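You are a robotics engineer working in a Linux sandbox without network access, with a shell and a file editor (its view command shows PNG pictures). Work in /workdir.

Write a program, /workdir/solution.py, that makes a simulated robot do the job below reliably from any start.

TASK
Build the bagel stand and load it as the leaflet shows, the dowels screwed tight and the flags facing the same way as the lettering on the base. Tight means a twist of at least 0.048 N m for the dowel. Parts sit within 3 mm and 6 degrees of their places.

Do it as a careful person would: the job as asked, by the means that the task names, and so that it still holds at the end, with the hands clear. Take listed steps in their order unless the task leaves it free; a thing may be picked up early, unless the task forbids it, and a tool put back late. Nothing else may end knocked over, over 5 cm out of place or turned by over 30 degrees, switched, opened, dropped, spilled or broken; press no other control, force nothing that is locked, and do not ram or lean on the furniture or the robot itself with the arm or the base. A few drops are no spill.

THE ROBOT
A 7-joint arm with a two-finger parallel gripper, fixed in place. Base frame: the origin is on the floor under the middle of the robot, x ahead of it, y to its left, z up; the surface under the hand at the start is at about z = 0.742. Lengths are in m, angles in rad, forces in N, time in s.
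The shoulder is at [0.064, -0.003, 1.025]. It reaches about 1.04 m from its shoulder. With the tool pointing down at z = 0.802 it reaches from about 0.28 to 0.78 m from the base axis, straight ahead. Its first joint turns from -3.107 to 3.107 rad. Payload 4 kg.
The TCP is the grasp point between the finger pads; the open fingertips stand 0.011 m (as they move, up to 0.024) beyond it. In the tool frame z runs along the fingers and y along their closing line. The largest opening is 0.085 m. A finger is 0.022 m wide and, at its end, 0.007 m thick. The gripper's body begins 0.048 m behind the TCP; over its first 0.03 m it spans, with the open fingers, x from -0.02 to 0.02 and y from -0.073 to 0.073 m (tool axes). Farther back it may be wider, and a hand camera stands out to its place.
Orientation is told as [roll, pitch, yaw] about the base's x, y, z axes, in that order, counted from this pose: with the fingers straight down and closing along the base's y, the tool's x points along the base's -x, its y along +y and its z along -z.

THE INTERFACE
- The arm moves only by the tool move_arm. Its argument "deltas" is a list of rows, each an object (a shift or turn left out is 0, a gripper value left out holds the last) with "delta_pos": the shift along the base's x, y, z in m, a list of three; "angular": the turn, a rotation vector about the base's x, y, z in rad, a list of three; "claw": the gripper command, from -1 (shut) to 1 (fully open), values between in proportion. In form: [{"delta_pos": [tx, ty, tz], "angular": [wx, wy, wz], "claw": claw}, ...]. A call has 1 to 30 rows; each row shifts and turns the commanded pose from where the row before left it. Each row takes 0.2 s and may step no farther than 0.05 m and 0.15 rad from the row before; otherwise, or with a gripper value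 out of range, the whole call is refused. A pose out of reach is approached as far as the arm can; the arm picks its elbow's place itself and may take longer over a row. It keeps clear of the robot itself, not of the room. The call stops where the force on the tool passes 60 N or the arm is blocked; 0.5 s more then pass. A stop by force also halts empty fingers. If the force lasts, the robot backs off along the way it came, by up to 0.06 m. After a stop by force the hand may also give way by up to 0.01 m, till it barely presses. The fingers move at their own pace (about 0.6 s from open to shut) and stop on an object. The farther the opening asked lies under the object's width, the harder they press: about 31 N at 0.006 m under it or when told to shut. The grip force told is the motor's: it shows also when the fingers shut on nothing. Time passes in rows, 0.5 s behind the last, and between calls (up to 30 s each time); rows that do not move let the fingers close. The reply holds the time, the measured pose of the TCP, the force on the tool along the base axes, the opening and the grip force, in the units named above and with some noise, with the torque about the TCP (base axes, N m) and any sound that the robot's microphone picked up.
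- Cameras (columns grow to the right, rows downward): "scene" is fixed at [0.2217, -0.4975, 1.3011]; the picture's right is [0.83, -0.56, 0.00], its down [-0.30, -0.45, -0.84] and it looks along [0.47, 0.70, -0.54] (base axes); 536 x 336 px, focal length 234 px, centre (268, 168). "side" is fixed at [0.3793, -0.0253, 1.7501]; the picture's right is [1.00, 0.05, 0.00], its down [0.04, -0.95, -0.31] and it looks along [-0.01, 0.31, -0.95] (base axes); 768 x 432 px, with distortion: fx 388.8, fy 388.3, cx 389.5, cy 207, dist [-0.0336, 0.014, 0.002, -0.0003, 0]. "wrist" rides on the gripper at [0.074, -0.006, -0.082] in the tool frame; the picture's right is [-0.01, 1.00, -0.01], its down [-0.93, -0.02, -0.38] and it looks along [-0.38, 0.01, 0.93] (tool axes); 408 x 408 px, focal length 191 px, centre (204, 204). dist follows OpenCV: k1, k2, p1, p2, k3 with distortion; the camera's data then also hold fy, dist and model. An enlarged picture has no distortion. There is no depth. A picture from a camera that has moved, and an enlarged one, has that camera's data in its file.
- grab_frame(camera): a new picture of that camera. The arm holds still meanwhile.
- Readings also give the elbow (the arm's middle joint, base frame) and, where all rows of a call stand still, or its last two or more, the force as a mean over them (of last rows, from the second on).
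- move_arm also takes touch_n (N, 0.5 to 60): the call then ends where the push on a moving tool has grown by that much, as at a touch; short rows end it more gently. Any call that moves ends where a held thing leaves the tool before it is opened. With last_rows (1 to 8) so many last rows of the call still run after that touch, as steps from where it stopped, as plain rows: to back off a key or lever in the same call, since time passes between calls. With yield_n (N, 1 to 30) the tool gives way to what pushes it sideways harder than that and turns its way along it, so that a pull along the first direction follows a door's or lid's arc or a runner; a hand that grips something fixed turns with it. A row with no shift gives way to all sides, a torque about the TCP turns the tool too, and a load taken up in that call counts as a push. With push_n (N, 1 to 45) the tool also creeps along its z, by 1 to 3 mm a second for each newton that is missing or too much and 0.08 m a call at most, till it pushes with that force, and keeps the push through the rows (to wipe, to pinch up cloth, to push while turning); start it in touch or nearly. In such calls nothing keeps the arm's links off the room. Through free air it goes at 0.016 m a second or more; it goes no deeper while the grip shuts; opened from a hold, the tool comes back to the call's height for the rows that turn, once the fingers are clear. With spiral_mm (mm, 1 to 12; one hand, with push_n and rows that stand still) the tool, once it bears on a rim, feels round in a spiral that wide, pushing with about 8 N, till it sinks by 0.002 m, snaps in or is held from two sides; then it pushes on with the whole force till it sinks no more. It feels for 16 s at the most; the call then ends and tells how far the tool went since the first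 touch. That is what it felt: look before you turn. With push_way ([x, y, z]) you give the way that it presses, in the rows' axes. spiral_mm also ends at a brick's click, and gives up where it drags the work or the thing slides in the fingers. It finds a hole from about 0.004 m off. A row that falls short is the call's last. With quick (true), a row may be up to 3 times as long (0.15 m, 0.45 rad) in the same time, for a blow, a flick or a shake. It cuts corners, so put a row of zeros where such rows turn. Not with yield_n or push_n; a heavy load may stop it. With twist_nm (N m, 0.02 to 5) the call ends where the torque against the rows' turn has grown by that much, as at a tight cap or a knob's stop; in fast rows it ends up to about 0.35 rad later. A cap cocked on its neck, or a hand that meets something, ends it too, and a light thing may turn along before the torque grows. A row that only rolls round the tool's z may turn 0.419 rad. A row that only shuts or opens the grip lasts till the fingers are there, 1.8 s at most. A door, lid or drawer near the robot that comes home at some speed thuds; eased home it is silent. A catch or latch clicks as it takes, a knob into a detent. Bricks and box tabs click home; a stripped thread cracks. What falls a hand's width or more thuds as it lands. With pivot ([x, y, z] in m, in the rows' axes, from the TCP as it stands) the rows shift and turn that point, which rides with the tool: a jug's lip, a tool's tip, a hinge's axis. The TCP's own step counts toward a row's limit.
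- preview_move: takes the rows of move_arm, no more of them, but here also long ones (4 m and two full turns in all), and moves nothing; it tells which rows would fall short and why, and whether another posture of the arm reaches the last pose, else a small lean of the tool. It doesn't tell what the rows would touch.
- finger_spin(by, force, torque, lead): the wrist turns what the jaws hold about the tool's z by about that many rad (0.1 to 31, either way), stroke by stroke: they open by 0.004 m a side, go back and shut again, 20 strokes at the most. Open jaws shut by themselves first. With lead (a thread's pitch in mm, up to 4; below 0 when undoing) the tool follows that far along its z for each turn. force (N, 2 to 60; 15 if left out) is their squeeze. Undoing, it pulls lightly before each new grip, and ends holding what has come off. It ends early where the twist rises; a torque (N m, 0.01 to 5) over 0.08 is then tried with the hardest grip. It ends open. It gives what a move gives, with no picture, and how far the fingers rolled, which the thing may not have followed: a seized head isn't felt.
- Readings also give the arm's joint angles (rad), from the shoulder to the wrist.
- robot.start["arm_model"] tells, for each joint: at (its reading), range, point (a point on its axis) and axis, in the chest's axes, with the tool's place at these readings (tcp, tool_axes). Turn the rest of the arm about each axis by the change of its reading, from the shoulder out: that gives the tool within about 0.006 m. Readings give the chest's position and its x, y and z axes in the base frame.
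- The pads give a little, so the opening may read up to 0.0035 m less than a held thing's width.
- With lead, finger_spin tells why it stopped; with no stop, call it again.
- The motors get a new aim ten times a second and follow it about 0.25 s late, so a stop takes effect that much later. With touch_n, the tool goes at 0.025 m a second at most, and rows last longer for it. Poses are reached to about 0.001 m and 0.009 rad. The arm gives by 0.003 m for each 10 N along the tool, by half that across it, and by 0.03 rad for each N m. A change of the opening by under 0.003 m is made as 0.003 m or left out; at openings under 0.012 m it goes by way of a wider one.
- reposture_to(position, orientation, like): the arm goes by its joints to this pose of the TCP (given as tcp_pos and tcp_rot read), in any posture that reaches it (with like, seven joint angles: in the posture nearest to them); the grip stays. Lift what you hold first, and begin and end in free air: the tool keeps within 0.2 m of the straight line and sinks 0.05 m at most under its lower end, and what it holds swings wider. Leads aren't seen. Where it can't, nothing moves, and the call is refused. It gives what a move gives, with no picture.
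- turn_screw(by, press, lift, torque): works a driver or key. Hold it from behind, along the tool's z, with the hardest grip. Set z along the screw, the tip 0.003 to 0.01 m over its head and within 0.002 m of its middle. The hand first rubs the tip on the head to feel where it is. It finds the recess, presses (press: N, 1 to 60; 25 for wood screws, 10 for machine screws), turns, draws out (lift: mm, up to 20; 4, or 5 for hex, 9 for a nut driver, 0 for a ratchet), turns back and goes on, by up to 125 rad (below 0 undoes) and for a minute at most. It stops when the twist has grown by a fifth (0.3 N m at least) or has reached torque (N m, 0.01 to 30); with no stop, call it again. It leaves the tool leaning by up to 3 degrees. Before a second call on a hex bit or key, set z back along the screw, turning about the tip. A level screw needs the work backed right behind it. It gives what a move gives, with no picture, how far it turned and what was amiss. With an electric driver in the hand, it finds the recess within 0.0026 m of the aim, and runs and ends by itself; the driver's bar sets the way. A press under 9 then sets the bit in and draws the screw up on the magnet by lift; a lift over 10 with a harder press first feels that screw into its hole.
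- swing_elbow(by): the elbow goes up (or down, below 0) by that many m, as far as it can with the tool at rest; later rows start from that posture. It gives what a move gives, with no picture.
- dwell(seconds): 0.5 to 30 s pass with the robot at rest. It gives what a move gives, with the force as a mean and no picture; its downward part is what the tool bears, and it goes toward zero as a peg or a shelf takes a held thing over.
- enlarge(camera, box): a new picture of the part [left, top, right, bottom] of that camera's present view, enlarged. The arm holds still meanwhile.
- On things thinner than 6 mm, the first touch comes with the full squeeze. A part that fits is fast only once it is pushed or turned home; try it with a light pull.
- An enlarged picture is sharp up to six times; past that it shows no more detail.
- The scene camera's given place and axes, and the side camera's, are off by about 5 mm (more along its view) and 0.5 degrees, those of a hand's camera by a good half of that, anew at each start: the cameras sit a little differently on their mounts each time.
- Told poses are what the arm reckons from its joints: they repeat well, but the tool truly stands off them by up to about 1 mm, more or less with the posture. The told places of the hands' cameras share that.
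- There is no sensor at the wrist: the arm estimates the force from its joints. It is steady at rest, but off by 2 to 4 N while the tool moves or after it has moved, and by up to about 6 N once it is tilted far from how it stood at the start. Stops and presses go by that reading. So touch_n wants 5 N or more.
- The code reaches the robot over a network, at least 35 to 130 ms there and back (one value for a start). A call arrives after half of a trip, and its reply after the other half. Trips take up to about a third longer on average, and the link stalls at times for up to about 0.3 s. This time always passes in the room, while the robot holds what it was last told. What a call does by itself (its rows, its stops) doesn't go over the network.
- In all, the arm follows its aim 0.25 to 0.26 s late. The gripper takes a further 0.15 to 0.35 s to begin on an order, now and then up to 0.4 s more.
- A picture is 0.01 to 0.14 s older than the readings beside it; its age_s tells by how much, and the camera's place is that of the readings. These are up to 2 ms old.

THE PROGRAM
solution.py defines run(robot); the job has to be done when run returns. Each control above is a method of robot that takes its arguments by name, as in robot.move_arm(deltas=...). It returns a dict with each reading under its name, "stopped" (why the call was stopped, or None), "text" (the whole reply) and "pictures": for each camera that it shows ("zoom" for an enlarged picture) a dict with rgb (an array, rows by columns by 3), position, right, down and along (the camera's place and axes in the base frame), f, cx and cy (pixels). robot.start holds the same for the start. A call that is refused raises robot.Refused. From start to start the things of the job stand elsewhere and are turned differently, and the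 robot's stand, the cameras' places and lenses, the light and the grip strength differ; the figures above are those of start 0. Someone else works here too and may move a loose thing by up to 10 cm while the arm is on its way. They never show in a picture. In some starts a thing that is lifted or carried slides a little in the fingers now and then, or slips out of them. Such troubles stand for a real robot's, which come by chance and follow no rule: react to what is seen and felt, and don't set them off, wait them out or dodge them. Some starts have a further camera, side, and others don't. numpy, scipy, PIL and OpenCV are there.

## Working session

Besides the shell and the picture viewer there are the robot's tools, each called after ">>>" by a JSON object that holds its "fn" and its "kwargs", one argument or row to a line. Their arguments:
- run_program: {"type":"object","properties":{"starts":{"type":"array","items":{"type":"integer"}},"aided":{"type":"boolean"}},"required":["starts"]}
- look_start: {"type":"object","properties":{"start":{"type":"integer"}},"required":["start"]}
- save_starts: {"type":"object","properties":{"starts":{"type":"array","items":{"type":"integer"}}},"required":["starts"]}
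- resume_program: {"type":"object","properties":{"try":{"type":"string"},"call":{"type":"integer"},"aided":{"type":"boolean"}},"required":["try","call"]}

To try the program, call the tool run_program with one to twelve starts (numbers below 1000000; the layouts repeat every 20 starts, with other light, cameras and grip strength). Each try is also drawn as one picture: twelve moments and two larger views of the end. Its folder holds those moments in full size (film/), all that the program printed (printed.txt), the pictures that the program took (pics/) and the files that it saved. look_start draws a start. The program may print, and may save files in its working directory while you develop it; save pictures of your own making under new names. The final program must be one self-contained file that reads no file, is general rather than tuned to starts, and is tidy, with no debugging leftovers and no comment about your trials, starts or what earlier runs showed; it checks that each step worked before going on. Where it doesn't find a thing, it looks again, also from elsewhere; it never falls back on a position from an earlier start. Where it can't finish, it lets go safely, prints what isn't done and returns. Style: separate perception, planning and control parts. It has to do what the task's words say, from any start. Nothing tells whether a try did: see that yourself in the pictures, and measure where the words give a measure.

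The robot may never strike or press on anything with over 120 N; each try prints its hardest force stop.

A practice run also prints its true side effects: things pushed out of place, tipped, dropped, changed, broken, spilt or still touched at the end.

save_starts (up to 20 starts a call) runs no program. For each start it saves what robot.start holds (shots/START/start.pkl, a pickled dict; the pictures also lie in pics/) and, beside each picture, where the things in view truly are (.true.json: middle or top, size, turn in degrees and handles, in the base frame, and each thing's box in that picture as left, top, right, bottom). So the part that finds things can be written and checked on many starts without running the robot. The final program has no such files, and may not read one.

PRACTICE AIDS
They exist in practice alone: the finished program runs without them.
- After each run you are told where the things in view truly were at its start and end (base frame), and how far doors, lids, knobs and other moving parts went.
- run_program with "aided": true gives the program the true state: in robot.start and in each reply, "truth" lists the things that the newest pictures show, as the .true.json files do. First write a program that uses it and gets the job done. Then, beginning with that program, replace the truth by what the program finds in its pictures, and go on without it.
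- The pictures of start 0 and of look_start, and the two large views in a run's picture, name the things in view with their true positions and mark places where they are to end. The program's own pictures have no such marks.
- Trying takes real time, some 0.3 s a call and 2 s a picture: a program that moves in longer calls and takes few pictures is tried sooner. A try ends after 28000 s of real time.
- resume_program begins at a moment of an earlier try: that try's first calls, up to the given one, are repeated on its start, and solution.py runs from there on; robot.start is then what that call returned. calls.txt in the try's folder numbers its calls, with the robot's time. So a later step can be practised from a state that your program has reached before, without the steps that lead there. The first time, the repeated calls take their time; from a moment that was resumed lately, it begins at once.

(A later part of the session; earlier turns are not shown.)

View /workdir/v/a.png

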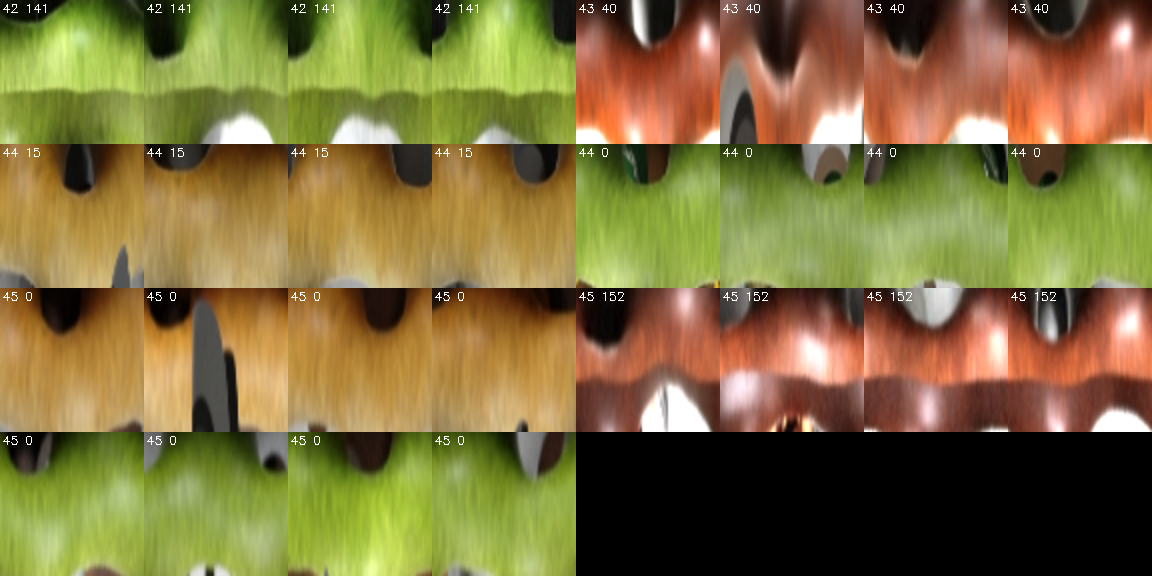

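```bash
cd /workdir && ls src dev && wc -l src/* && cat src/1_*.py
```

```text
dev:
c1.py
cal.py
col.py
data.py
drop1.py
e1.py
e2.py
e3.py
e4.py
e5.py
e6.py
e7.py
e8.py
e9.py
ed.py
fits.py
harness.py
lg.sh
lib.py
m.py
md.py
mk.sh
mont.py
res.py
t1.py
t10.py
t11.py
t12.py
t13.py
t2.py
t3.py
t4.py
t5.py
t6.py
t7.py
t8.py
t9.py
tr.py
truth.py

src:
1_geometry.py
2_perception.py
3_planning.py
4_control.py
  312 src/1_geometry.py
  669 src/2_perception.py
  493 src/3_planning.py
  585 src/4_control.py
 2059 total
"""Build the bagel stand and load it as its leaflet shows.

The file has four parts: geometry (frames and the shapes of things), perception
(pictures to poses), planning (poses to grasps and paths) and control (the job).
Poses are 4 x 4 matrices in the base frame; units are m, rad and N.
"""
import copy
import itertools
from contextlib import suppress
from dataclasses import dataclass, field, replace
from functools import cached_property

import cv2
import numpy as np
from scipy.ndimage import maximum_filter
from scipy.optimize import least_squares
from scipy.spatial import ConvexHull
from scipy.spatial.transform import Rotation
from scipy.stats.qmc import Halton

# ======================================================================== geometry

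UP = np.array([0.0, 0.0, 1.0])
inverse = np.linalg.inv
norm = np.linalg.norm


def unit(v):
    return v / np.maximum(norm(v, axis=-1, keepdims=True), 1e-12)


def wrap(angle, period=2 * np.pi):
    return (angle + period / 2) % period - period / 2


def toward(angle):
    """The level unit vector with this bearing."""
    return np.array([np.cos(angle), np.sin(angle), 0.0])


def bearing(v):
    return np.arctan2(v[1], v[0])


def angle_between(a, b):
    return np.arctan2(norm(np.cross(a, b)), a @ b)


def turn(rotation_vector):
    return cv2.Rodrigues(np.asarray(rotation_vector, float))[0]


def turn_vector(axes):
    return Rotation.from_matrix(axes).as_rotvec()


def swing(a, b):
    """The shortest rotation vector that takes direction a to direction b."""
    return unit(np.cross(a, b)) * angle_between(a, b)


def pose_of(position=(0, 0, 0), axes=np.eye(3)):
    pose = np.eye(4)
    pose[:3, :3], pose[:3, 3] = axes, position
    return pose


def upright(position, yaw=0.0):
    return pose_of(position, turn(yaw * UP))


def shifted(pose, shift):
    return pose_of(pose[:3, 3] + shift, pose[:3, :3])


def apply(pose, points):
    return np.asarray(points, float) @ pose[:3, :3].T + pose[:3, 3]


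def tilt_of(pose):
    return angle_between(pose[:3, 2], UP)


def level_distance(a, b):
    return norm(a[:2, 3] - b[:2, 3])


def is_near(a, b, distance, angle):
    return norm((a - b)[:3, 3]) < distance and norm(turn_vector(a[:3, :3].T @ b[:3, :3])) < angle


def circle(radius, z, count=32):
    angles = np.arange(count) * 2 * np.pi / count
    return np.column_stack([radius * np.cos(angles), radius * np.sin(angles), np.full(count, z)])


def lathe(*profile):
    """Points on a solid of revolution whose profile is given as (radius, z) pairs."""
    return np.vstack([circle(radius, z) for radius, z in profile])


def corners(*spans):
    return np.array(list(itertools.product(*spans)), float)


@dataclass
class Solid:
    """A box with rounded upright edges; with the greatest rounding, a cylinder."""
    pose: np.ndarray
    half: np.ndarray
    rounding: float = 0.0

    def distance(self, points):
        """Signed distance of points from the surface."""
        local = np.abs((points - self.pose[:3, 3]) @ self.pose[:3, :3]) - self.half
        across = self._corner(local[..., 0] + self.rounding, local[..., 1] + self.rounding)
        return self._corner(across - self.rounding, local[..., 2])

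    @staticmethod
    def _corner(a, b):
        return np.hypot(np.maximum(a, 0), np.maximum(b, 0)) + np.minimum(np.maximum(a, b), 0)


def block(length, width, bottom, top):
    return Solid(pose_of((bottom + top) / 2 * UP), np.array([length, width, top - bottom]) / 2)


def cylinder(radius, bottom, top):
    return replace(block(2 * radius, 2 * radius, bottom, top), rounding=radius)


# ---- The kit, at its nominal size. Each part's z runs up its axis as it sits in the stand.

PITCH = 0.09
BASE_LENGTH, BASE_WIDTH, BASE_HEIGHT, INSERT_RADIUS = 0.27, 0.095, 0.030, 0.004
DOWEL_RADIUS, POST_HEIGHT, STUD_RADIUS, STUD_LENGTH = 0.006, 0.135, 0.003, 0.012
THREAD_LEAD_MM, THREAD_TRAVEL = 1.0, 0.004
RACK_FLOOR, RACK_RADIUS, CUP_HEIGHT, CUP_RADIUS = 0.006, 0.03, 0.034, 0.016
COLLAR_RADIUS, COLLAR_HEIGHT, COLLAR_BORE, COLLAR_CHAMFER = 0.027, 0.016, 0.0066, 0.002
BAGEL_RADIUS, BAGEL_HEIGHT, BAGEL_BORE = 0.0296, 0.023, 0.0092
SOCKET_RADIUS, SOCKET_HEIGHT, SOCKET_DEPTH = 0.013, 0.022, 0.018
PLATE_WIDTH, PLATE_HEIGHT, PLATE_THICKNESS = 0.05, 0.03, 0.004


@dataclass
class Shape:
    """A thing's form: convex pieces and sharp rims to see it by, solids to keep clear of."""
    pieces: list
    solids: list
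    rims: list = field(default_factory=list)
    bore: float = 0.0

    def scaled(self, k):
        solids = [Solid(pose_of(s.pose[:3, 3] * k), s.half * k, s.rounding * k)
                  for s in self.solids]
        return Shape([p * k for p in self.pieces], solids, [r * k for r in self.rims],
                     self.bore * k)

    @cached_property
    def points(self):
        return np.vstack(self.pieces)

    @property
    def bottom(self):
        return self.points[:, 2].min()

    @property
    def height(self):
        return np.ptp(self.points[:, 2])

    @property
    def middle(self):
        return (self.bottom + self.height / 2) * UP

    def distance(self, points):
        outer = np.min([solid.distance(points) for solid in self.solids], axis=0)
        return np.maximum(outer, self.bore - norm(points[:, :2], axis=1)) if self.bore else outer

    def solids_at(self, pose):
        return [replace(solid, pose=pose @ solid.pose) for solid in self.solids]

    def resting(self, axes, level):
        """The pose, over the origin, in which it rests on that level with these axes."""
        return pose_of((level - (self.points @ axes[2]).min()) * UP, axes)


def base_shape():
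    """Origin: the middle hole. The lettering is on the side toward -y."""
    x, y = np.array([-0.5, 0.5]) * BASE_LENGTH, np.array([-0.5, 0.5]) * BASE_WIDTH
    return Shape([corners(x, y, (-BASE_HEIGHT, 0))],
                 [block(BASE_LENGTH, BASE_WIDTH, -BASE_HEIGHT, 0)], [corners(x, y, (0,))])


def dowel_shape():
    """Origin: the middle of its top."""
    shaft = lathe((DOWEL_RADIUS, -POST_HEIGHT), (DOWEL_RADIUS, -0.005), (0.004, 0))
    foot = -POST_HEIGHT - STUD_LENGTH
    stud = lathe((STUD_RADIUS, -POST_HEIGHT), (STUD_RADIUS, foot + 0.001), (0.002, foot))
    return Shape([shaft, stud], [cylinder(DOWEL_RADIUS, -POST_HEIGHT, 0)])


def collar_shape():
    """Origin: its middle."""
    top = COLLAR_HEIGHT / 2
    rims = [circle(COLLAR_RADIUS, top), circle(COLLAR_BORE + COLLAR_CHAMFER, top),
            circle(COLLAR_BORE, top - COLLAR_CHAMFER)]
    return Shape([lathe((COLLAR_RADIUS, -top), (COLLAR_RADIUS, top))],
                 [cylinder(COLLAR_RADIUS, -top, top)], rims, COLLAR_BORE)


def bagel_shape():
    """Origin: its middle."""
    top, tube = BAGEL_HEIGHT / 2, (BAGEL_RADIUS - BAGEL_BORE) / 2
    loop = circle(1, 0, 20)[:, [0, 2, 1]]
    section = np.sign(loop) * np.abs(loop) ** 0.85 * [tube, 0, top] + [BAGEL_BORE + tube, 0, 0]
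    sections = [section @ turn(a * UP).T for a in np.linspace(0, 2 * np.pi, 25)]
    return Shape([np.vstack(pair) for pair in zip(sections, sections[1:])],
                 [cylinder(BAGEL_RADIUS, -top, top)], bore=BAGEL_BORE)


def flag_shape():
    """Origin: where the plate meets the socket. The plate runs along x."""
    x, y = np.array([-0.5, 0.5]) * PLATE_WIDTH, np.array([-0.5, 0.5]) * PLATE_THICKNESS
    socket = lathe((SOCKET_RADIUS, -SOCKET_HEIGHT), (SOCKET_RADIUS, 0))
    return Shape([socket, corners(x, y, (0, PLATE_HEIGHT))],
                 [cylinder(SOCKET_RADIUS, -SOCKET_HEIGHT, 0),
                  block(PLATE_WIDTH, PLATE_THICKNESS, 0, PLATE_HEIGHT)])


def kit_shapes(scale):
    makers = dict(base=base_shape, dowel=dowel_shape, collar=collar_shape, bagel=bagel_shape,
                  flag=flag_shape)
    return {kind: make().scaled(scale) for kind, make in makers.items()}


@dataclass(eq=False)
class Thing:
    """A shape at a pose. Below the height hidden_under, it is inside something else."""
    kind: str
    colour: str
    shape: Shape
    pose: np.ndarray
    match: float = 0.0
    hidden_under: float = 0.0

    @property
    def position(self):
        return self.pose[:3, 3]

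    @property
    def points(self):
        return apply(self.pose, self.shape.points)

    @property
    def middle(self):
        return apply(self.pose, self.shape.middle)

    @property
    def pieces(self):
        return [apply(self.pose, piece) for piece in self.shape.pieces]

    @property
    def solids(self):
        return self.shape.solids_at(self.pose)

    def at(self, pose):
        return replace(self, pose=pose)

    def spun(self, angle):
        """The thing turned about its own axis."""
        return self.at(self.pose @ upright((0, 0, 0), angle))

    def overturned(self):
        """The thing with its top and its foot exchanged."""
        return self.at(self.pose @ pose_of(2 * self.shape.middle, turn([0, np.pi, 0])))


# ---- The hand, in the tool frame. The camera stands out toward +x.

MAX_OPENING, PAD_HALF_WIDTH, PAD_LENGTH = 0.085, 0.011, 0.0375


def hand_axes(heading, lean=0.0):
    """Tool axes with the camera's side toward heading and the fingers leaning out that way."""
    x = np.cos(lean) * toward(heading) + np.sin(lean) * UP
    z = np.sin(lean) * toward(heading) - np.cos(lean) * UP
    return np.column_stack([x, toward(heading - np.pi / 2), z])


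def finger_reach(opening):
    """How far the fingertips stand beyond the TCP; they swing forward as they shut."""
    return np.interp(opening, [0.0, 0.02, 0.035, 0.052, 0.07, MAX_OPENING],
                     [0.024, 0.0238, 0.0227, 0.0203, 0.0161, 0.011])


def finger_pieces(opening):
    """Convex pieces of both fingers with their links, each as the corners of a sheared box."""
    tip, inner, pad = finger_reach(opening), opening / 2, (-PAD_HALF_WIDTH, PAD_HALF_WIDTH)
    root = tip - PAD_LENGTH

    def link(x, near, near_z, far, far_z):
        return np.array([(a, y[k], z) for a in (-x, x) for k in (0, 1)
                         for y, z in ((far, far_z), (near, near_z))])

    finger = [corners(pad, (inner, inner + 0.007), (root, tip)),
              corners(pad, (inner + 0.007, inner + 0.014), (root, tip - 0.004)),
              link(0.015, (inner, inner + 0.016), root, (inner, inner + 0.033), root - 0.01),
              link(0.019, (inner, inner + 0.033), root - 0.01, (0.01, 0.066 + inner / 6), -0.085)]
    return finger + [piece * [1, -1, 1] for piece in finger]


PALM = corners((-0.02, 0.02), (-0.03, 0.03), (-0.1, -0.048))
```

```bash
cd /workdir && sed -n 1,420p src/2_*.py
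```

```text
# ====================================================================== perception

# Colour classes: least and most hue (degrees), least saturation, least and most value.
COLOURS = dict(wood=(0, 52, 0.30, 0.05, 0.80), beech=(18, 56, 0.22, 0.15, 9),
               golden=(24, 58, 0.25, 0.25, 9), brown=(-25, 32, 0.22, 0.04, 0.62),
               lime=(56, 102, 0.28, 0.15, 9), yellow=(26, 60, 0.40, 0.22, 9),
               red=(-35, 19, 0.42, 0.16, 9), green=(96, 170, 0.34, 0.08, 0.80))
KIT_COLOURS = dict(dowel=("beech",), collar=("white",), bagel=("golden", "brown", "lime"),
                   flag=("yellow", "red", "green"))
MAP_CELL = 0.002
FAIR_MATCH, SURE_MATCH = 0.55, 0.72


def told_pose(picture):
    axes = np.column_stack([picture[name] for name in ("right", "down", "along")])
    return pose_of(picture["position"], turn(turn_vector(axes)))


def hull_of(pixels):
    """Indices of the pixels on their convex hull, in order."""
    return cv2.convexHull(pixels.astype(np.float32), returnPoints=False)[:, 0]


def paint_hulls(size, clouds):
    mask = np.zeros(size, np.uint8)
    for pixels in clouds:
        polygon = np.clip(pixels[hull_of(pixels)], -3e4, 3e4)
        cv2.fillConvexPoly(mask, np.round(polygon).astype(np.int32), 1)
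    return mask


def sample(image, pixels):
    """Values of an image at fractional pixels; zero outside of it."""
    grid = pixels.reshape(len(pixels), -1, 2).astype(np.float32)
    values = cv2.remap(image, grid, None, cv2.INTER_LINEAR)
    return values.reshape(pixels.shape[:-1] + image.shape[2:])


def paper_colour(rgb):
    """The colour cast of a picture, from its palest pixels that are not burnt out."""
    pixels = rgb.reshape(-1, 3).astype(np.float32)
    pixels = pixels[pixels.max(1) <= max(248, np.percentile(pixels.max(1), 10))]
    pale = np.median(pixels[pixels.min(1) >= np.percentile(pixels.min(1), 75)], axis=0) + 1
    return pale / pale.mean()


class View:
    """A picture of the hand's camera, with its true pose and the region that the hand hides."""

    def __init__(self, picture, mount_error, cast, hand_pieces):
        self.picture, self.cast = picture, cast
        self.pose = told_pose(picture) @ mount_error
        self.eye, self.f = self.pose[:3, 3], picture["f"]
        self.centre = np.array([picture["cx"], picture["cy"]]) - 0.5
        self.free = np.pad(np.ones(np.subtract(picture["rgb"].shape[:2], 2), np.float32), 1)
        self._hide(hand_pieces)
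        self._masks = {}

    def _hide(self, pieces):
        hidden = paint_hulls(self.free.shape, [self.project(piece) for piece in pieces])
        margin = 2 * int(0.006 * self.f) + 3
        self.free = self.free * (1 - cv2.dilate(hidden, np.ones((margin, margin))))

    def without(self, things):
        """The same view with the regions of these things left out."""
        view = copy.copy(self)
        view._hide([piece for thing in things for piece in thing.pieces])
        return view

    @cached_property
    def rgb(self):
        balanced = self.picture["rgb"] / (255 * self.cast)
        return cv2.GaussianBlur(balanced.astype(np.float32), (0, 0), 0.7)

    @cached_property
    def hsv(self):
        """Hue from -90 to 270 degrees, saturation, and value against the picture's white."""
        hue, saturation, value = cv2.split(cv2.cvtColor(self.rgb, cv2.COLOR_RGB2HSV))
        white = max(np.percentile(self.rgb.min(axis=2), 90), 0.6)
        return (hue + 90) % 360 - 90, saturation, value / np.float32(white)

    def mask(self, colour):
        if colour not in self._masks:
            hue, saturation, value = self.hsv
            if colour == "white":
                found = (saturation < 0.2) & (value > 0.4)
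            else:
                first, last, strong, dark, light = COLOURS[colour]
                found = ((hue > first) & (hue < last) & (saturation > strong)
                         & (value > dark) & (value < light))
            self._masks[colour] = found.astype(np.float32)
        return self._masks[colour]

    def project(self, points):
        local = (points - self.eye) @ self.pose[:3, :3]
        return self.centre + self.f * local[..., :2] / np.maximum(local[..., 2:], 0.004)

    def rays(self, pixels):
        flat = (np.asarray(pixels, float) - self.centre) / self.f
        return unit(flat @ self.pose[:3, :2].T + self.pose[:3, 2])

    def on_level(self, pixels, z):
        rays = self.rays(pixels)
        return self.eye + rays * (z - self.eye[2]) / rays[..., 2:]

    def sees(self, points):
        return sample(self.free, self.project(points)) > 0.99

    def pixel_size(self, point):
        return max((point - self.eye) @ self.pose[:3, 2], 0.02) / self.f


# ---- Fitting a shape's outline to the edges in pictures.

def outline(thing, view, count=110):
    """Points along the outline that the view shows of a thing, with their outward normals."""
    pieces = thing.pieces
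    from_above = apply(inverse(thing.pose), view.eye)[2] > thing.shape.points[:, 2].max()
    rims = [apply(thing.pose, rim) for rim in thing.shape.rims if from_above]
    pixels = view.project(thing.points)
    origin, zoom = pixels.min(axis=0), 400 / max(np.ptp(pixels, axis=0).max(), 1)

    def drawn(points):
        return (view.project(points) - origin) * zoom + 10

    def border(cloud):
        flat = drawn(cloud)
        order = hull_of(flat)
        order = np.append(order, order[0])
        loop = cloud[order]
        run = np.append(0, np.cumsum(norm(np.diff(flat[order], axis=0), axis=1)))
        steps = max(int(run[-1] * count / 1200), 4)
        place = np.interp((np.arange(steps) + 0.5) * run[-1] / steps, run, np.arange(len(run)))
        a, b = loop[place.astype(int)], loop[np.minimum(place.astype(int) + 1, len(loop) - 1)]
        points = a + (b - a) * (place % 1)[:, None]
        normals = unit(np.cross(a - view.eye, b - a))
        return points, normals * np.sign(np.sum(normals * (points - cloud.mean(0)), 1))[:, None]

    points, normals = map(np.vstack, zip(*map(border, pieces)))
    body = paint_hulls((420, 420), [drawn(piece) for piece in pieces])
    outward = unit(drawn(points + 0.001 * normals) - drawn(points))
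    bare = sample(body, drawn(points) + 2 * outward) == 0
    points, normals = map(np.vstack, zip((points[bare], normals[bare]), *map(border, rims)))
    exposed = points[:, 2] > thing.hidden_under
    seen = exposed & view.sees(points + 0.001 * normals) & view.sees(points - 0.001 * normals)
    return points[seen], normals[seen], seen.sum() / max(exposed.sum(), 20)


def edges_across(view, points, normals, reach, keep=4):
    """For each point, the offsets along its normal and the weights of the strongest edges."""
    step = max(0.6 * view.pixel_size(points.mean(axis=0)), reach / 30)
    offsets = step * np.arange(-int(reach / step) - 4, int(reach / step) + 5)
    lines = points[:, None] + offsets[:, None] * normals[:, None]
    along = unit(np.cross(normals, points - view.eye))[:, None] * max(step, 0.0004)
    colours = sum(sample(view.rgb, view.project(lines + k * along)) for k in (-1, 0, 1)) / 3
    visible = view.sees(lines)
    change = norm(colours[:, 2:] - colours[:, :-2], axis=2) * visible[:, 2:] * visible[:, :-2]
    before, middle, after = change[:, :-2], change[:, 1:-1], change[:, 2:]
    peaks = middle * ((middle > before) & (middle >= after))
    between = 0.5 * (after - before) / np.maximum(2 * middle - before - after, 1e-6)
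    best = np.argsort(-peaks, axis=1)[:, :keep]
    strength = np.take_along_axis(peaks, best, 1)
    places = np.take_along_axis(offsets[2:-2] + step * np.clip(between, -1, 1), best, 1)
    grain = np.clip(3.5 * np.percentile(middle[middle > 0], 25) if middle.any() else 0, 0.02, 0.06)
    clear = strength ** 3 / (strength ** 3 + grain ** 3)
    return places, clear * (0.6 + 0.4 * strength / np.maximum(strength[:, :1], 1e-6))


def slack(shift=0.0, rise=0.0, tilt=0.0, yaw=0.0):
    """How far a guessed pose may be off: spreads of its shift and turn in the base's axes."""
    return np.diag([shift, shift, rise, tilt, tilt, yaw])


def edge_evidence(thing, views, spread, share):
    """Outline points' sensitivities to a change of pose, their edges and their precision."""
    found = []
    for view in views:
        points, normals, seen = outline(thing, view)
        if seen < 0.15:
            continue
        gains = np.hstack([normals, np.cross(points - thing.position, normals)]) @ spread
        precision = max(0.0003, 0.6 * view.pixel_size(thing.position))
        reach = 3 * precision + 2.5 * share * np.percentile(norm(gains, axis=1), 90)
        found.append((gains, *edges_across(view, points, normals, reach),
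                      np.full(len(points), precision)))
    return [np.concatenate(column) for column in zip(*found)]


def snap_to_edges(evidence, moved, share, tries):
    """The change of pose, in units of its spread, that lays the outline on most edges."""
    gains, places, weights, precision = evidence
    change = np.random.default_rng(0).normal(size=(tries, gains.shape[1])) * share
    change[0] = 0
    blur = 0.5 * share * np.median(norm(gains, axis=1))
    trust = min(1.0, 60 / len(gains))
    for fade in (1, 0.7, 0.5, 0.3, 0.2, 0.1, 0, 0, 0):
        width = np.hypot(precision, fade * blur)
        misses = places - (change @ gains.T)[..., None]
        pull = weights * np.exp(-0.5 * (misses / width[:, None]) ** 2)
        total = pull.sum(axis=2)
        aim = (pull * places).sum(axis=2) / np.maximum(total, 1e-9)
        weighted = (trust * total / (total + 0.2) / width ** 2)[:, None] * gains.T
        change = np.linalg.solve(weighted @ gains + np.eye(gains.shape[1]),
                                 weighted @ aim[..., None] - moved[:, None])[..., 0]
    merit = pull.max(axis=2).mean(axis=1) - 0.004 * np.sum((moved + change) ** 2, axis=1)
    return change[np.argmax(merit)]


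def edge_share(thing, view, points, normals):
    """The share of these outline points that lie on an edge of the picture."""
    near = 0.0007 + 0.7 * view.pixel_size(thing.position)
    places, weights = edges_across(view, points, normals, 3 * near, keep=3)
    return (weights * np.exp(-0.5 * (places / near) ** 4)).max(axis=1).mean()


def colour_share(thing, view):
    """The share of a thing's silhouette that has its colour."""
    floor = [-np.inf, -np.inf, thing.hidden_under]
    body = paint_hulls(view.free.shape, [view.project(np.maximum(p, floor)) for p in thing.pieces])
    depth = cv2.distanceTransform(body, cv2.DIST_L2, 3) * view.free
    core = depth > min(2 + 0.0007 / view.pixel_size(thing.position), 0.6 * depth.max())
    return view.mask(thing.colour)[core].sum() / max(core.sum(), 1)


def evenness(ring, view):
    """1 where a ring's face changes gently all the way round, 0 where it has holes or print."""
    side = np.sign((view.eye - ring.position) @ ring.pose[:3, 2])
    radius = (ring.shape.bore + ring.shape.solids[0].half[0]) / 2
    crest = apply(ring.pose, circle(radius, side * ring.shape.height / 2, 48))
    light, seen = sample(view.rgb, view.project(crest)).max(axis=1) + 0.1, view.sees(crest)
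    jumps = np.abs(light - np.roll(light, 2)) * (seen & np.roll(seen, 2)) / light.max()
    return np.interp(np.percentile(jumps, 88), [0.2, 0.45], [1, 0])


def match_of(thing, views):
    """0 to 1: how well the views bear out a thing's outline and colour."""
    usual_edges, usual_colour = dict(bagel=(0.82, 0.9), dowel=(0.85, 0.9),
                                     flag=(1.0, 0.7)).get(thing.kind, (0.95, 0.85))
    merits, weights = [], []
    for view in views:
        points, normals, seen = outline(thing, view)
        if seen > 0.15:
            merits.append(min(1.0, edge_share(thing, view, points, normals) / usual_edges)
                          * min(1.0, colour_share(thing, view) / usual_colour)
                          * (evenness(thing, view) if thing.shape.bore else 1))
            weights.append(seen)
    return float(np.dot(merits, weights) / max(sum(weights), 0.3))


def fit(guess, views, spread):
    """The thing moved from its guessed pose to where the views show it, with its match."""
    thing, moved = guess, np.zeros(spread.shape[1])
    for share, tries in ((1.0, 40), (0.35, 12), (0.1, 1)):
        evidence = edge_evidence(thing, views, spread, share)
        if not evidence:
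            return replace(guess, match=0.0)
        change = snap_to_edges(evidence, moved, share, tries)
        moved, step = moved + change, spread @ change
        thing = thing.at(pose_of(thing.position + step[:3], turn(step[3:]) @ thing.pose[:3, :3]))
    return replace(thing, match=match_of(thing, views))


def fit_held(guess, view, hand):
    """A thing between the fingers, which may have slid along the pads and turned between them."""
    across, fits = hand[:3, 1], []
    for shift, tilt in ((0.002, 0.015), (0.004, 0.06), (0.006, 0.15)):
        spread = np.zeros((6, 5))
        spread[:3, :3] = np.column_stack([shift * np.cross(UP, across), 0.001 * across,
                                          0.75 * shift * UP])
        spread[3:, 3:] = np.column_stack([tilt * across,
                                          0.03 * (guess.kind == "flag") * guess.pose[:3, 2]])
        seen = fit(guess, [view], spread)
        if guess.kind == "flag" and seen.match:  # the fingers hide and shade all but some edges
            seen = replace(seen, match=edge_share(seen, view, *outline(seen, view)[:2]) ** 2)
        fits.append(seen)
        if seen.match > 0.85:
            break
    return max(fits, key=lambda thing: thing.match - 0.03 * fits.index(thing))


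# ---- Finding things without a guess.

class TableMap:
    """Several views laid over one another on level planes round a point of the table."""

    def __init__(self, views, middle, radius, cell=MAP_CELL):
        self.views, self.cell = views, cell
        self.corner, self.size = middle[:2] - radius, int(2 * radius / cell)
        self._layers = {}

    def lay_out(self, view, image, z):
        plane = np.array([[self.cell, 0, self.corner[0]], [0, self.cell, self.corner[1]],
                          [0, 0, z]]) - np.outer(view.eye, UP)
        lens = np.array([[view.f, 0, view.centre[0]], [0, view.f, view.centre[1]], UP])
        return cv2.warpPerspective(image, lens @ view.pose[:3, :3].T @ plane, (self.size,) * 2,
                                   flags=cv2.INTER_LINEAR | cv2.WARP_INVERSE_MAP)

    def blend(self, images, z):
        """The mean and the least of what the views show at each cell of a level."""
        seen = np.array([self.lay_out(view, view.free, z) > 0.99 for view in self.views])
        values = np.array([self.lay_out(*pair, z) for pair in zip(self.views, images)])
        mean = (values * seen).sum(axis=0) / np.maximum(seen.sum(axis=0), 1)
        return mean.astype(np.float32), np.where(seen, values, np.float32(1)).min(axis=0)

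    def layer(self, colour, z):
        key = colour, round(z, 3)
        if key not in self._layers:
            self._layers[key] = self.blend([view.mask(colour) for view in self.views], z)
        return self._layers[key]

    def stencil(self, thing, z):
        """Which cells round the origin a thing fills at a level, and which lie just outside."""
        half = int((norm(thing.points[:, :2], axis=1).max() + 0.014) / self.cell)
        x, y = np.meshgrid(*[np.arange(-half, half + 1) * self.cell] * 2)
        cells = np.dstack([x, y, np.full_like(x, z)])
        gap = np.min([solid.distance(cells) for solid in thing.solids], axis=0)
        bore = np.hypot(x, y) - thing.shape.bore if thing.shape.bore else np.ones_like(x)
        areas = [(gap < 0.0003) & (bore > 0.002), (gap > 0.005) & (gap < 0.012), bore < -0.0025]
        return [(area / area.sum()).astype(np.float32) for area in areas if area.any()]

    def likeness(self, thing, z):
        """For each cell, how well the thing's section at a level fits when it stands there."""
        inside, *outside = self.stencil(thing, z)
        mean, least = self.layer(thing.colour, z)
        filled = cv2.filter2D(mean, -1, inside)
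        if thing.colour == "white":
            light = self.blend([view.hsv[2] for view in self.views], z)[0]
            face, hole = cv2.filter2D(light, -1, inside), cv2.filter2D(light, -1, outside[1])
            uneven = np.sqrt(np.abs(cv2.filter2D(light ** 2, -1, inside) - face ** 2))
            return filled * np.tanh(4 * (face - hole - 2 * uneven)) * (face > 0.75)
        return filled - np.mean([cv2.filter2D(least, -1, area) for area in outside], axis=0)

    def candidates(self, thing, levels, yaws, most, least=0.35):
        """The likeliest places for a thing that is given as it would rest over the origin."""
        turned = [thing.at(upright((0, 0, 0), yaw) @ thing.pose) for yaw in yaws]
        scores = np.array([np.mean([self.likeness(t, z) for z in levels], axis=0) for t in turned])
        best = scores.max(axis=0)
        peaks = np.argwhere((best == maximum_filter(best, int(0.04 / self.cell))) & (best > least))
        found = []
        for row, column in sorted(peaks, key=lambda cell: -best[tuple(cell)]):
            guess = turned[np.argmax(scores[:, row, column])]
            shift = np.append(self.corner + self.cell * np.array([column, row]), 0)
            guess = replace(guess, pose=shifted(guess.pose, shift), match=best[row, column])
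            if all(level_distance(guess.pose, other.pose) > 0.02 for other in found):
                found.append(guess)
            if len(found) == most:
                break
        return found


def half_turn(steps):
    return np.arange(steps) * np.pi / steps


def base_candidates(views, middle, table, shape, least):
    """Where the base may be, the likeliest first; which end is which stays open."""
    base = Thing("base", "wood", shape, shape.resting(np.eye(3), table))
    chart = TableMap(views, middle, 0.6, 2 * MAP_CELL)
    return chart.candidates(base, [base.position[2] - 0.002], half_turn(36), 3, least)


def find_insert(view, guess, reach):
    """The pixel at the middle of the base's dark hole nearest to the guess, or None."""
    grey = view.rgb[..., :2].mean(axis=2)
    dark = (grey < 0.5 * np.median(grey[view.mask("wood") > 0] if view.mask("wood").any() else 0))
    holes = []
    for contour in cv2.findContours(dark.astype(np.uint8), cv2.RETR_LIST, cv2.CHAIN_APPROX_NONE)[0]:
        if len(contour) < 12:
            continue
        rim = (1000 * (view.on_level(contour[:, 0], guess[2]) - guess))[:, :2].astype(np.float32)
        middle, sizes, _ = cv2.fitEllipse(rim)
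        radii = np.array(sizes) / 2000 / INSERT_RADIUS
        smooth = abs(cv2.contourArea(rim) - np.pi * np.prod(sizes) / 4) < 0.05 * np.prod(sizes)
        if smooth and 0.6 < radii.min() and radii.max() < min(1.3, 1.2 * radii.min()):
            holes.append(np.append(middle, 0) / 1000)
    nearest = min(holes, key=norm, default=None)
    return None if nearest is None or norm(nearest) > reach else view.project(guess + nearest)


def hole_places(base_pose, scale):
    return apply(base_pose, np.outer([-1, 0, 1], [PITCH * scale, 0, 0]))


def calibrate(sightings, base_pose):
    """The base's pose, the kit's scale and the camera's mount error that explain the sightings.

    A sighting is (view, number of the hole, its pixel). The worst miss is returned as well.
    """
    first = np.concatenate([base_pose[:3, 3], [bearing(base_pose[:3, 0]), 1], np.zeros(6)])
    doubt = np.array([0.02, 0.02, 0.01, 0.2, 0.05] + [0.003, 0.003, 0.005] + [0.005] * 3)

    def unpack(x):
        return upright(x[:3], x[3]), x[4], pose_of(x[5:8], turn(x[8:]))

    def misses(x):
        pose, scale, mount_error = unpack(x)
        holes, errors = hole_places(pose, scale), []
        for view, number, pixel in sightings:
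            local = apply(inverse(told_pose(view.picture) @ mount_error), holes[number])
            errors.extend(local[:2] - local[2] * (pixel - view.centre) / view.f)
        return np.array(errors)

    best = least_squares(lambda x: np.append(misses(x) / 0.0002, (x - first) / doubt), first,
                         x_scale=doubt, loss="soft_l1", f_scale=2).x
    return *unpack(best), np.abs(misses(best)).max()


def side_face(base, side):
    """A grid of points on the middle of the base's long side toward +y (1) or -y (-1)."""
    length, width, height = 2 * base.shape.solids[0].half
    x, z = np.meshgrid(np.linspace(-0.2, 0.2, 200) * length, np.linspace(-0.2, -0.8, 24) * height)
    return apply(base.pose, np.dstack([x, np.full_like(x, side * width / 2), z]))


def lettering_score(view, face):
    """How strongly light and dark strokes alternate all along a side of the base."""
    grey = sample(view.rgb, view.project(face)).min(axis=2)
    strokes = np.abs(cv2.blur(grey, (3, 5)) - cv2.blur(grey, (17, 5)))
```

```bash
cd /workdir && sed -n 420,669p src/2_*.py
```

```text
    strokes = np.abs(cv2.blur(grey, (3, 5)) - cv2.blur(grey, (17, 5)))
    return float(np.median(strokes.mean(axis=0).reshape(10, -1).mean(axis=1)))


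BASE_SLACK = slack(0.004, yaw=0.04)
RESTING_SLACK = dict(dowel=slack(0.004, 0.001, tilt=0.04), collar=slack(0.003, 0.0005),
                     bagel=slack(0.003, 0.0002), flag=slack(0.003, 0.0005, yaw=0.2))


def best_of(things):
    return max(things, key=lambda thing: thing.match)


def share_seen(view, thing):
    return view.sees(thing.points[::3]).mean()


def is_gone(thing, views):
    """Whether the views show the place of a thing, and not the thing."""
    views = [view for view in views if share_seen(view, thing) > 0.9]
    return bool(views) and fit(thing, views, RESTING_SLACK[thing.kind] / 2).match < 0.3


def refine(guess, views, spread, yaws=(0,)):
    """The best fit to those views that show the thing, from a guess that may be turned wrongly."""
    views = sorted(views, key=lambda view: -share_seen(view, guess))[:4]
    if share_seen(views[0], guess) < 0.6:
        return replace(guess, match=0.0)
    starts = [guess.at(pose_of(guess.position, turn(yaw * UP) @ guess.pose[:3, :3])) for yaw in yaws]
    best = best_of(fit(start, views, spread) for start in starts)
    return best_of([best, fit(best, views, spread)]) if 0.25 < best.match < SURE_MATCH else best


def find_standing(chart, part, level):
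    """Parts like this one that stand on a level the right way up; dowels stand in their rack."""
    part, yaws, most = part.at(part.shape.resting(np.eye(3), level)), [0], 6
    sections = dict(dowel=(0.45, 0.65, 0.85, 1.0), collar=(0.9,), bagel=(0.55,),
                    flag=(0.2, 0.55, 0.9))[part.kind]
    if part.kind == "dowel":
        part = replace(part, pose=shifted(part.pose, RACK_FLOOR * UP), hidden_under=level + CUP_HEIGHT)
    if part.kind == "flag":
        yaws, most = half_turn(12), 4
    guesses = chart.candidates(part, level + np.array(sections) * part.shape.height, yaws, most, 0.3)
    return [refine(guess, chart.views, RESTING_SLACK[part.kind], yaws[::4]) for guess in guesses]


def overlap(a, b):
    """Whether two things, as they were found, claim the same room."""
    return any(np.min(solid.distance(other.middle[None])) < 0.003
               for one, other in ((a, b), (b, a)) for solid in one.solids)


def best_distinct(things):
    """The things that match fairly well, without those that overlap a better one."""
    kept = []
    for thing in sorted(things, key=lambda thing: -thing.match):
        if thing.match > FAIR_MATCH and not any(overlap(thing, other) for other in kept):
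            kept.append(thing)
    return kept


def kit_parts(shapes):
    return [Thing(kind, colour, shapes[kind], np.eye(4))
            for kind, colours in KIT_COLOURS.items() for colour in colours]


# ---- Finding parts that have fallen, and may lie any way up.

def bare_wood(view, base):
    """Where a view shows the base itself and not something that lies on it."""
    within = cv2.dilate(paint_hulls(view.free.shape, [view.project(base.points)]), np.ones((5, 5)))
    if not np.any(within * view.free):
        return within
    tone = np.log(cv2.blur(view.rgb, (3, 3)) + 0.04) @ [[1, 0, 0.5], [-1, -1, 0.5], [0, 1, 0]]
    red, blue, light = cv2.split(tone - np.median(tone[within * view.free > 0], axis=0))
    return within * (np.hypot(red / 0.15, blue / 0.3) < 1) * (light < 0.3)


def traces(view, part, base):
    """Where a view shows a part's colour; for a white part, as pale as the table, white's edges."""
    mask, pixel = view.mask(part.colour), float(view.eye[2] - base.position[2]) / view.f
    if part.colour == "white":
        steps = cv2.morphologyEx(view.rgb, cv2.MORPH_GRADIENT, np.ones((3, 3))).mean(axis=2)
        edges = (steps > max(3 * np.median(steps), 0.03)) * cv2.dilate(mask, np.ones((3, 3)))
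        distance = cv2.distanceTransform(np.uint8(edges * view.free == 0), cv2.DIST_L2, 3)
        return view.free / (1 + (distance * pixel / 0.002) ** 2)
    mask = cv2.medianBlur(np.float32(mask * (1 - bare_wood(view, base))), 3)
    if part.kind == "flag":  # fill in its letters
        mask = cv2.morphologyEx(mask, cv2.MORPH_CLOSE, np.ones((2 * int(0.002 / pixel) + 3,) * 2))
    return view.free * cv2.blur(mask, (3, 3))


def probes(part, count=70):
    """Points of a part, from its middle, that leave traces in a view, and points that don't."""
    shape = part.shape
    if part.colour == "white":
        outer, _, bore = shape.rims
        return np.vstack([outer, bore[::3]]), np.vstack([(outer + bore)[::2] / 2, 1.25 * outer[::2]])
    low, high = shape.points.min(axis=0) - 0.01, shape.points.max(axis=0) + 0.01
    cloud = low + (high - low) * Halton(3, scramble=False).random(4000)
    gaps = shape.distance(cloud)
    return [cloud[chosen][:count] - shape.middle
            for chosen in ((gaps < 0) & (gaps > -0.002), (gaps > 0.004) & (gaps < 0.009))]


def tumbled_candidates(views, part, base, low, high):
    """Likely poses of a part that lies in the box between two corners, the likeliest first.

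    Random poses are scored by how they cover the part's traces; the best are varied further.
    """
    random = np.random.default_rng(0)
    images = [np.dstack([traces(view, part, base), view.free]) for view in views]
    inside, around = probes(part)

    def traced(points):
        total = sum(sample(image, view.project(points)) for view, image in zip(views, images))
        return (total[..., 0] / np.maximum(total[..., 1], 2)) ** 2 * (points[..., 2] > low[2])

    def fittest(places, turns):
        axes = turns.as_matrix()
        inner, outer = [traced(places[:, None] + cloud @ axes.transpose(0, 2, 1)).mean(axis=1)
                        for cloud in (inside, around)]
        order = np.argsort(0.7 * outer - inner)
        niches = np.round(np.hstack([places / 0.04, axes[:, :, 2] / 0.6]))[order]
        best = order[np.sort(np.unique(niches, axis=0, return_index=True)[1])[:120]]
        return places[best], turns[best]

    seeds = random.uniform(low, high, (400, 500, 3))
    seeds = seeds[traced(seeds) > 0.5]
    if not len(seeds):
        return []
    turns = Rotation.from_quat(random.normal(size=(8000, 4)))
    places, turns = fittest(random.choice(seeds, 8000) - turns.apply(random.choice(inside, 8000)),
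                            turns)
    for step in np.geomspace(0.008, 0.001, 9):
        parents = np.repeat(np.arange(len(places)), 20)
        noise = random.normal(size=(len(parents), 6)) * step
        noise[::20] = 0
        twist = Rotation.from_rotvec(noise[:, 3:] / norm(inside, axis=1).mean())
        places, turns = fittest(places[parents] + noise[:, :3], twist * turns[parents])
    return [part.at(pose_of(place - axes @ part.shape.middle, axes))
            for place, axes in zip(places, turns.as_matrix())]


def spread_out(things, most, distance, angle=np.inf):
    """The first of the things that differ from one another in place or in their axis."""
    kept = []
    for thing in things:
        if all(norm(thing.middle - other.middle) > distance
               or angle_between(thing.pose[:3, 2], other.pose[:3, 2]) > angle for other in kept):
            kept.append(thing)
    return kept[:most]


def fit_tumbled(guess, views):
    """The best fit from a guess that may be off in any way."""
    angle = 0.008 / np.ptp(guess.shape.points, axis=0).max()
    spread = slack(0.003, 0.003, angle, angle)
    spread[:3, 3:] = angle * np.cross(np.eye(3), guess.position - guess.middle).T
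    spins = (0, -0.4, 0.4) if guess.kind == "flag" else (0,)
    return best_of(refine(guess.spun(spin), views, spread) for spin in spins)


def fit_lying_dowel(guess, views):
    """The dowel as fitted by its shaft alone, with the stud at the end that shows one."""
    shaft, stud = [replace(guess.shape, pieces=[piece]) for piece in guess.shape.pieces]
    seen = fit_tumbled(replace(guess, shape=shaft), views)

    def stud_edges(dowel):
        end = replace(dowel, shape=stud)
        outlines = [(view, *outline(end, view, 40)) for view in views]
        return sum(share * (edge_share(end, view, points, normals) - 0.5)
                   for view, points, normals, share in outlines if share > 0.15)

    return replace(max(seen, seen.overturned(), key=stud_edges), shape=guess.shape)


def find_tumbled(views, part, base, low, high):
    """The best match for the part in the box between two corners."""
    guesses = spread_out(tumbled_candidates(views, part, base, low, high), 5, 0.015, 0.4)
    fitter = fit_lying_dowel if part.kind == "dowel" else fit_tumbled
    return best_of([part] + [fitter(guess, views) for guess in guesses])


# ---- Reading the leaflet's "from above" panel. The page is measured in widths of that panel.

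PANEL_HEIGHT, PAGE_SIZE, PAGE_MIDDLE = 0.345, np.array([2.37, 1.72]), np.array([-0.56, 0.75])
PANEL_FOOT, PAGE_LEAN = 0.0167, 0.51


@dataclass
class Leaflet:
    """The colours of the bagels and flags on the posts from left to right, and the board."""
    bagels: tuple
    flags: tuple
    board: list
    match: float


def dark_quadrangles(view):
    """Corners of the dark four-sided patches that lie wholly in a view."""
    _, saturation, value = view.hsv
    dark = (value * (1 - saturation) < 0.4).astype(np.uint8)
    dark = cv2.morphologyEx(dark, cv2.MORPH_OPEN, np.ones((3, 3)))
    for contour in cv2.findContours(dark, cv2.RETR_LIST, cv2.CHAIN_APPROX_NONE)[0]:
        rough = cv2.approxPolyDP(contour, 0.025 * cv2.arcLength(contour, True), True)[:, 0]
        pixels = contour[:, 0].astype(np.float32)
        if len(rough) != 4 or cv2.contourArea(contour) < 1200 or sample(view.free, pixels).min() < 1:
            continue
        sides = []
        for a, b in zip(rough, np.roll(rough, -1, axis=0)):
            along = (pixels - a) @ unit(b - a) / norm(b - a)
            off = norm(pixels - a - np.outer(along, b - a), axis=1)
            on_side = np.vstack([pixels[(np.abs(along - 0.5) < 0.4) & (off < 5)], a, b])
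            dx, dy, x, y = cv2.fitLine(on_side, cv2.DIST_HUBER, 0, 0.01, 0.01)[:, 0]
            sides.append(np.cross([x, y, 1], [dx, dy, 0]))
        crossings = np.cross(np.roll(sides, 1, axis=0), sides)
        yield crossings[:, :2] / crossings[:, 2:]


def colour_order(view, page, radius, colours):
    """Which colour each of the panel's three discs has at a radius, and how clearly so."""
    ring = circle(radius, 0)
    ring = ring[np.abs(ring[:, 1]) > 0.4 * radius]
    discs = [cv2.perspectiveTransform((ring[None, :, :2] + [x, PANEL_HEIGHT / 2]), page)[0]
             for x in (-1 / 3, 0, 1 / 3)]
    return max((np.mean([sample(view.mask(colour), disc) for colour, disc in zip(order, discs)]),
                order) for order in itertools.permutations(colours))


def read_leaflets(view, table):
    """What the view shows of panels with three loaded posts, on a board that stands on the table."""
    panel = np.array([[-0.5, 0, 0], [0.5, 0, 0], [0.5, PANEL_HEIGHT, 0], [-0.5, PANEL_HEIGHT, 0]])
    for quadrangle, first in itertools.product(dark_quadrangles(view), range(4)):
        pixels = np.roll(quadrangle, first, axis=0)
        left, right = view.on_level(pixels[:2], table + PANEL_FOOT)
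        width = norm(right - left)
        pose = pose_of((left + right) / 2,
                       turn(bearing(right - left) * UP) @ turn([np.pi / 2 - PAGE_LEAN, 0, 0]))
        miss = np.abs(view.project(apply(pose, panel * width)) - pixels).max()
        if not 0.1 < width < 0.3 or miss > 0.12 * norm(pixels[1] - pixels[0]):
            continue
        page = cv2.getPerspectiveTransform(np.float32(panel[:, :2]), np.float32(pixels))
        bagel_match, bagels = colour_order(view, page, 0.075, KIT_COLOURS["bagel"])
        flag_match, flags = colour_order(view, page, 0.022, KIT_COLOURS["flag"])
        middle, half = PAGE_MIDDLE * width, PAGE_SIZE * width / 2
        board = [Solid(pose @ pose_of([*middle, -0.002]), np.append(half, 0.006)),
                 Solid(pose @ pose_of([*middle, -0.04]), np.append(half - 0.03, 0.03))]
        if min(bagel_match, flag_match) > FAIR_MATCH:
            yield Leaflet(bagels, flags, board, bagel_match + flag_match - miss / 20)
```

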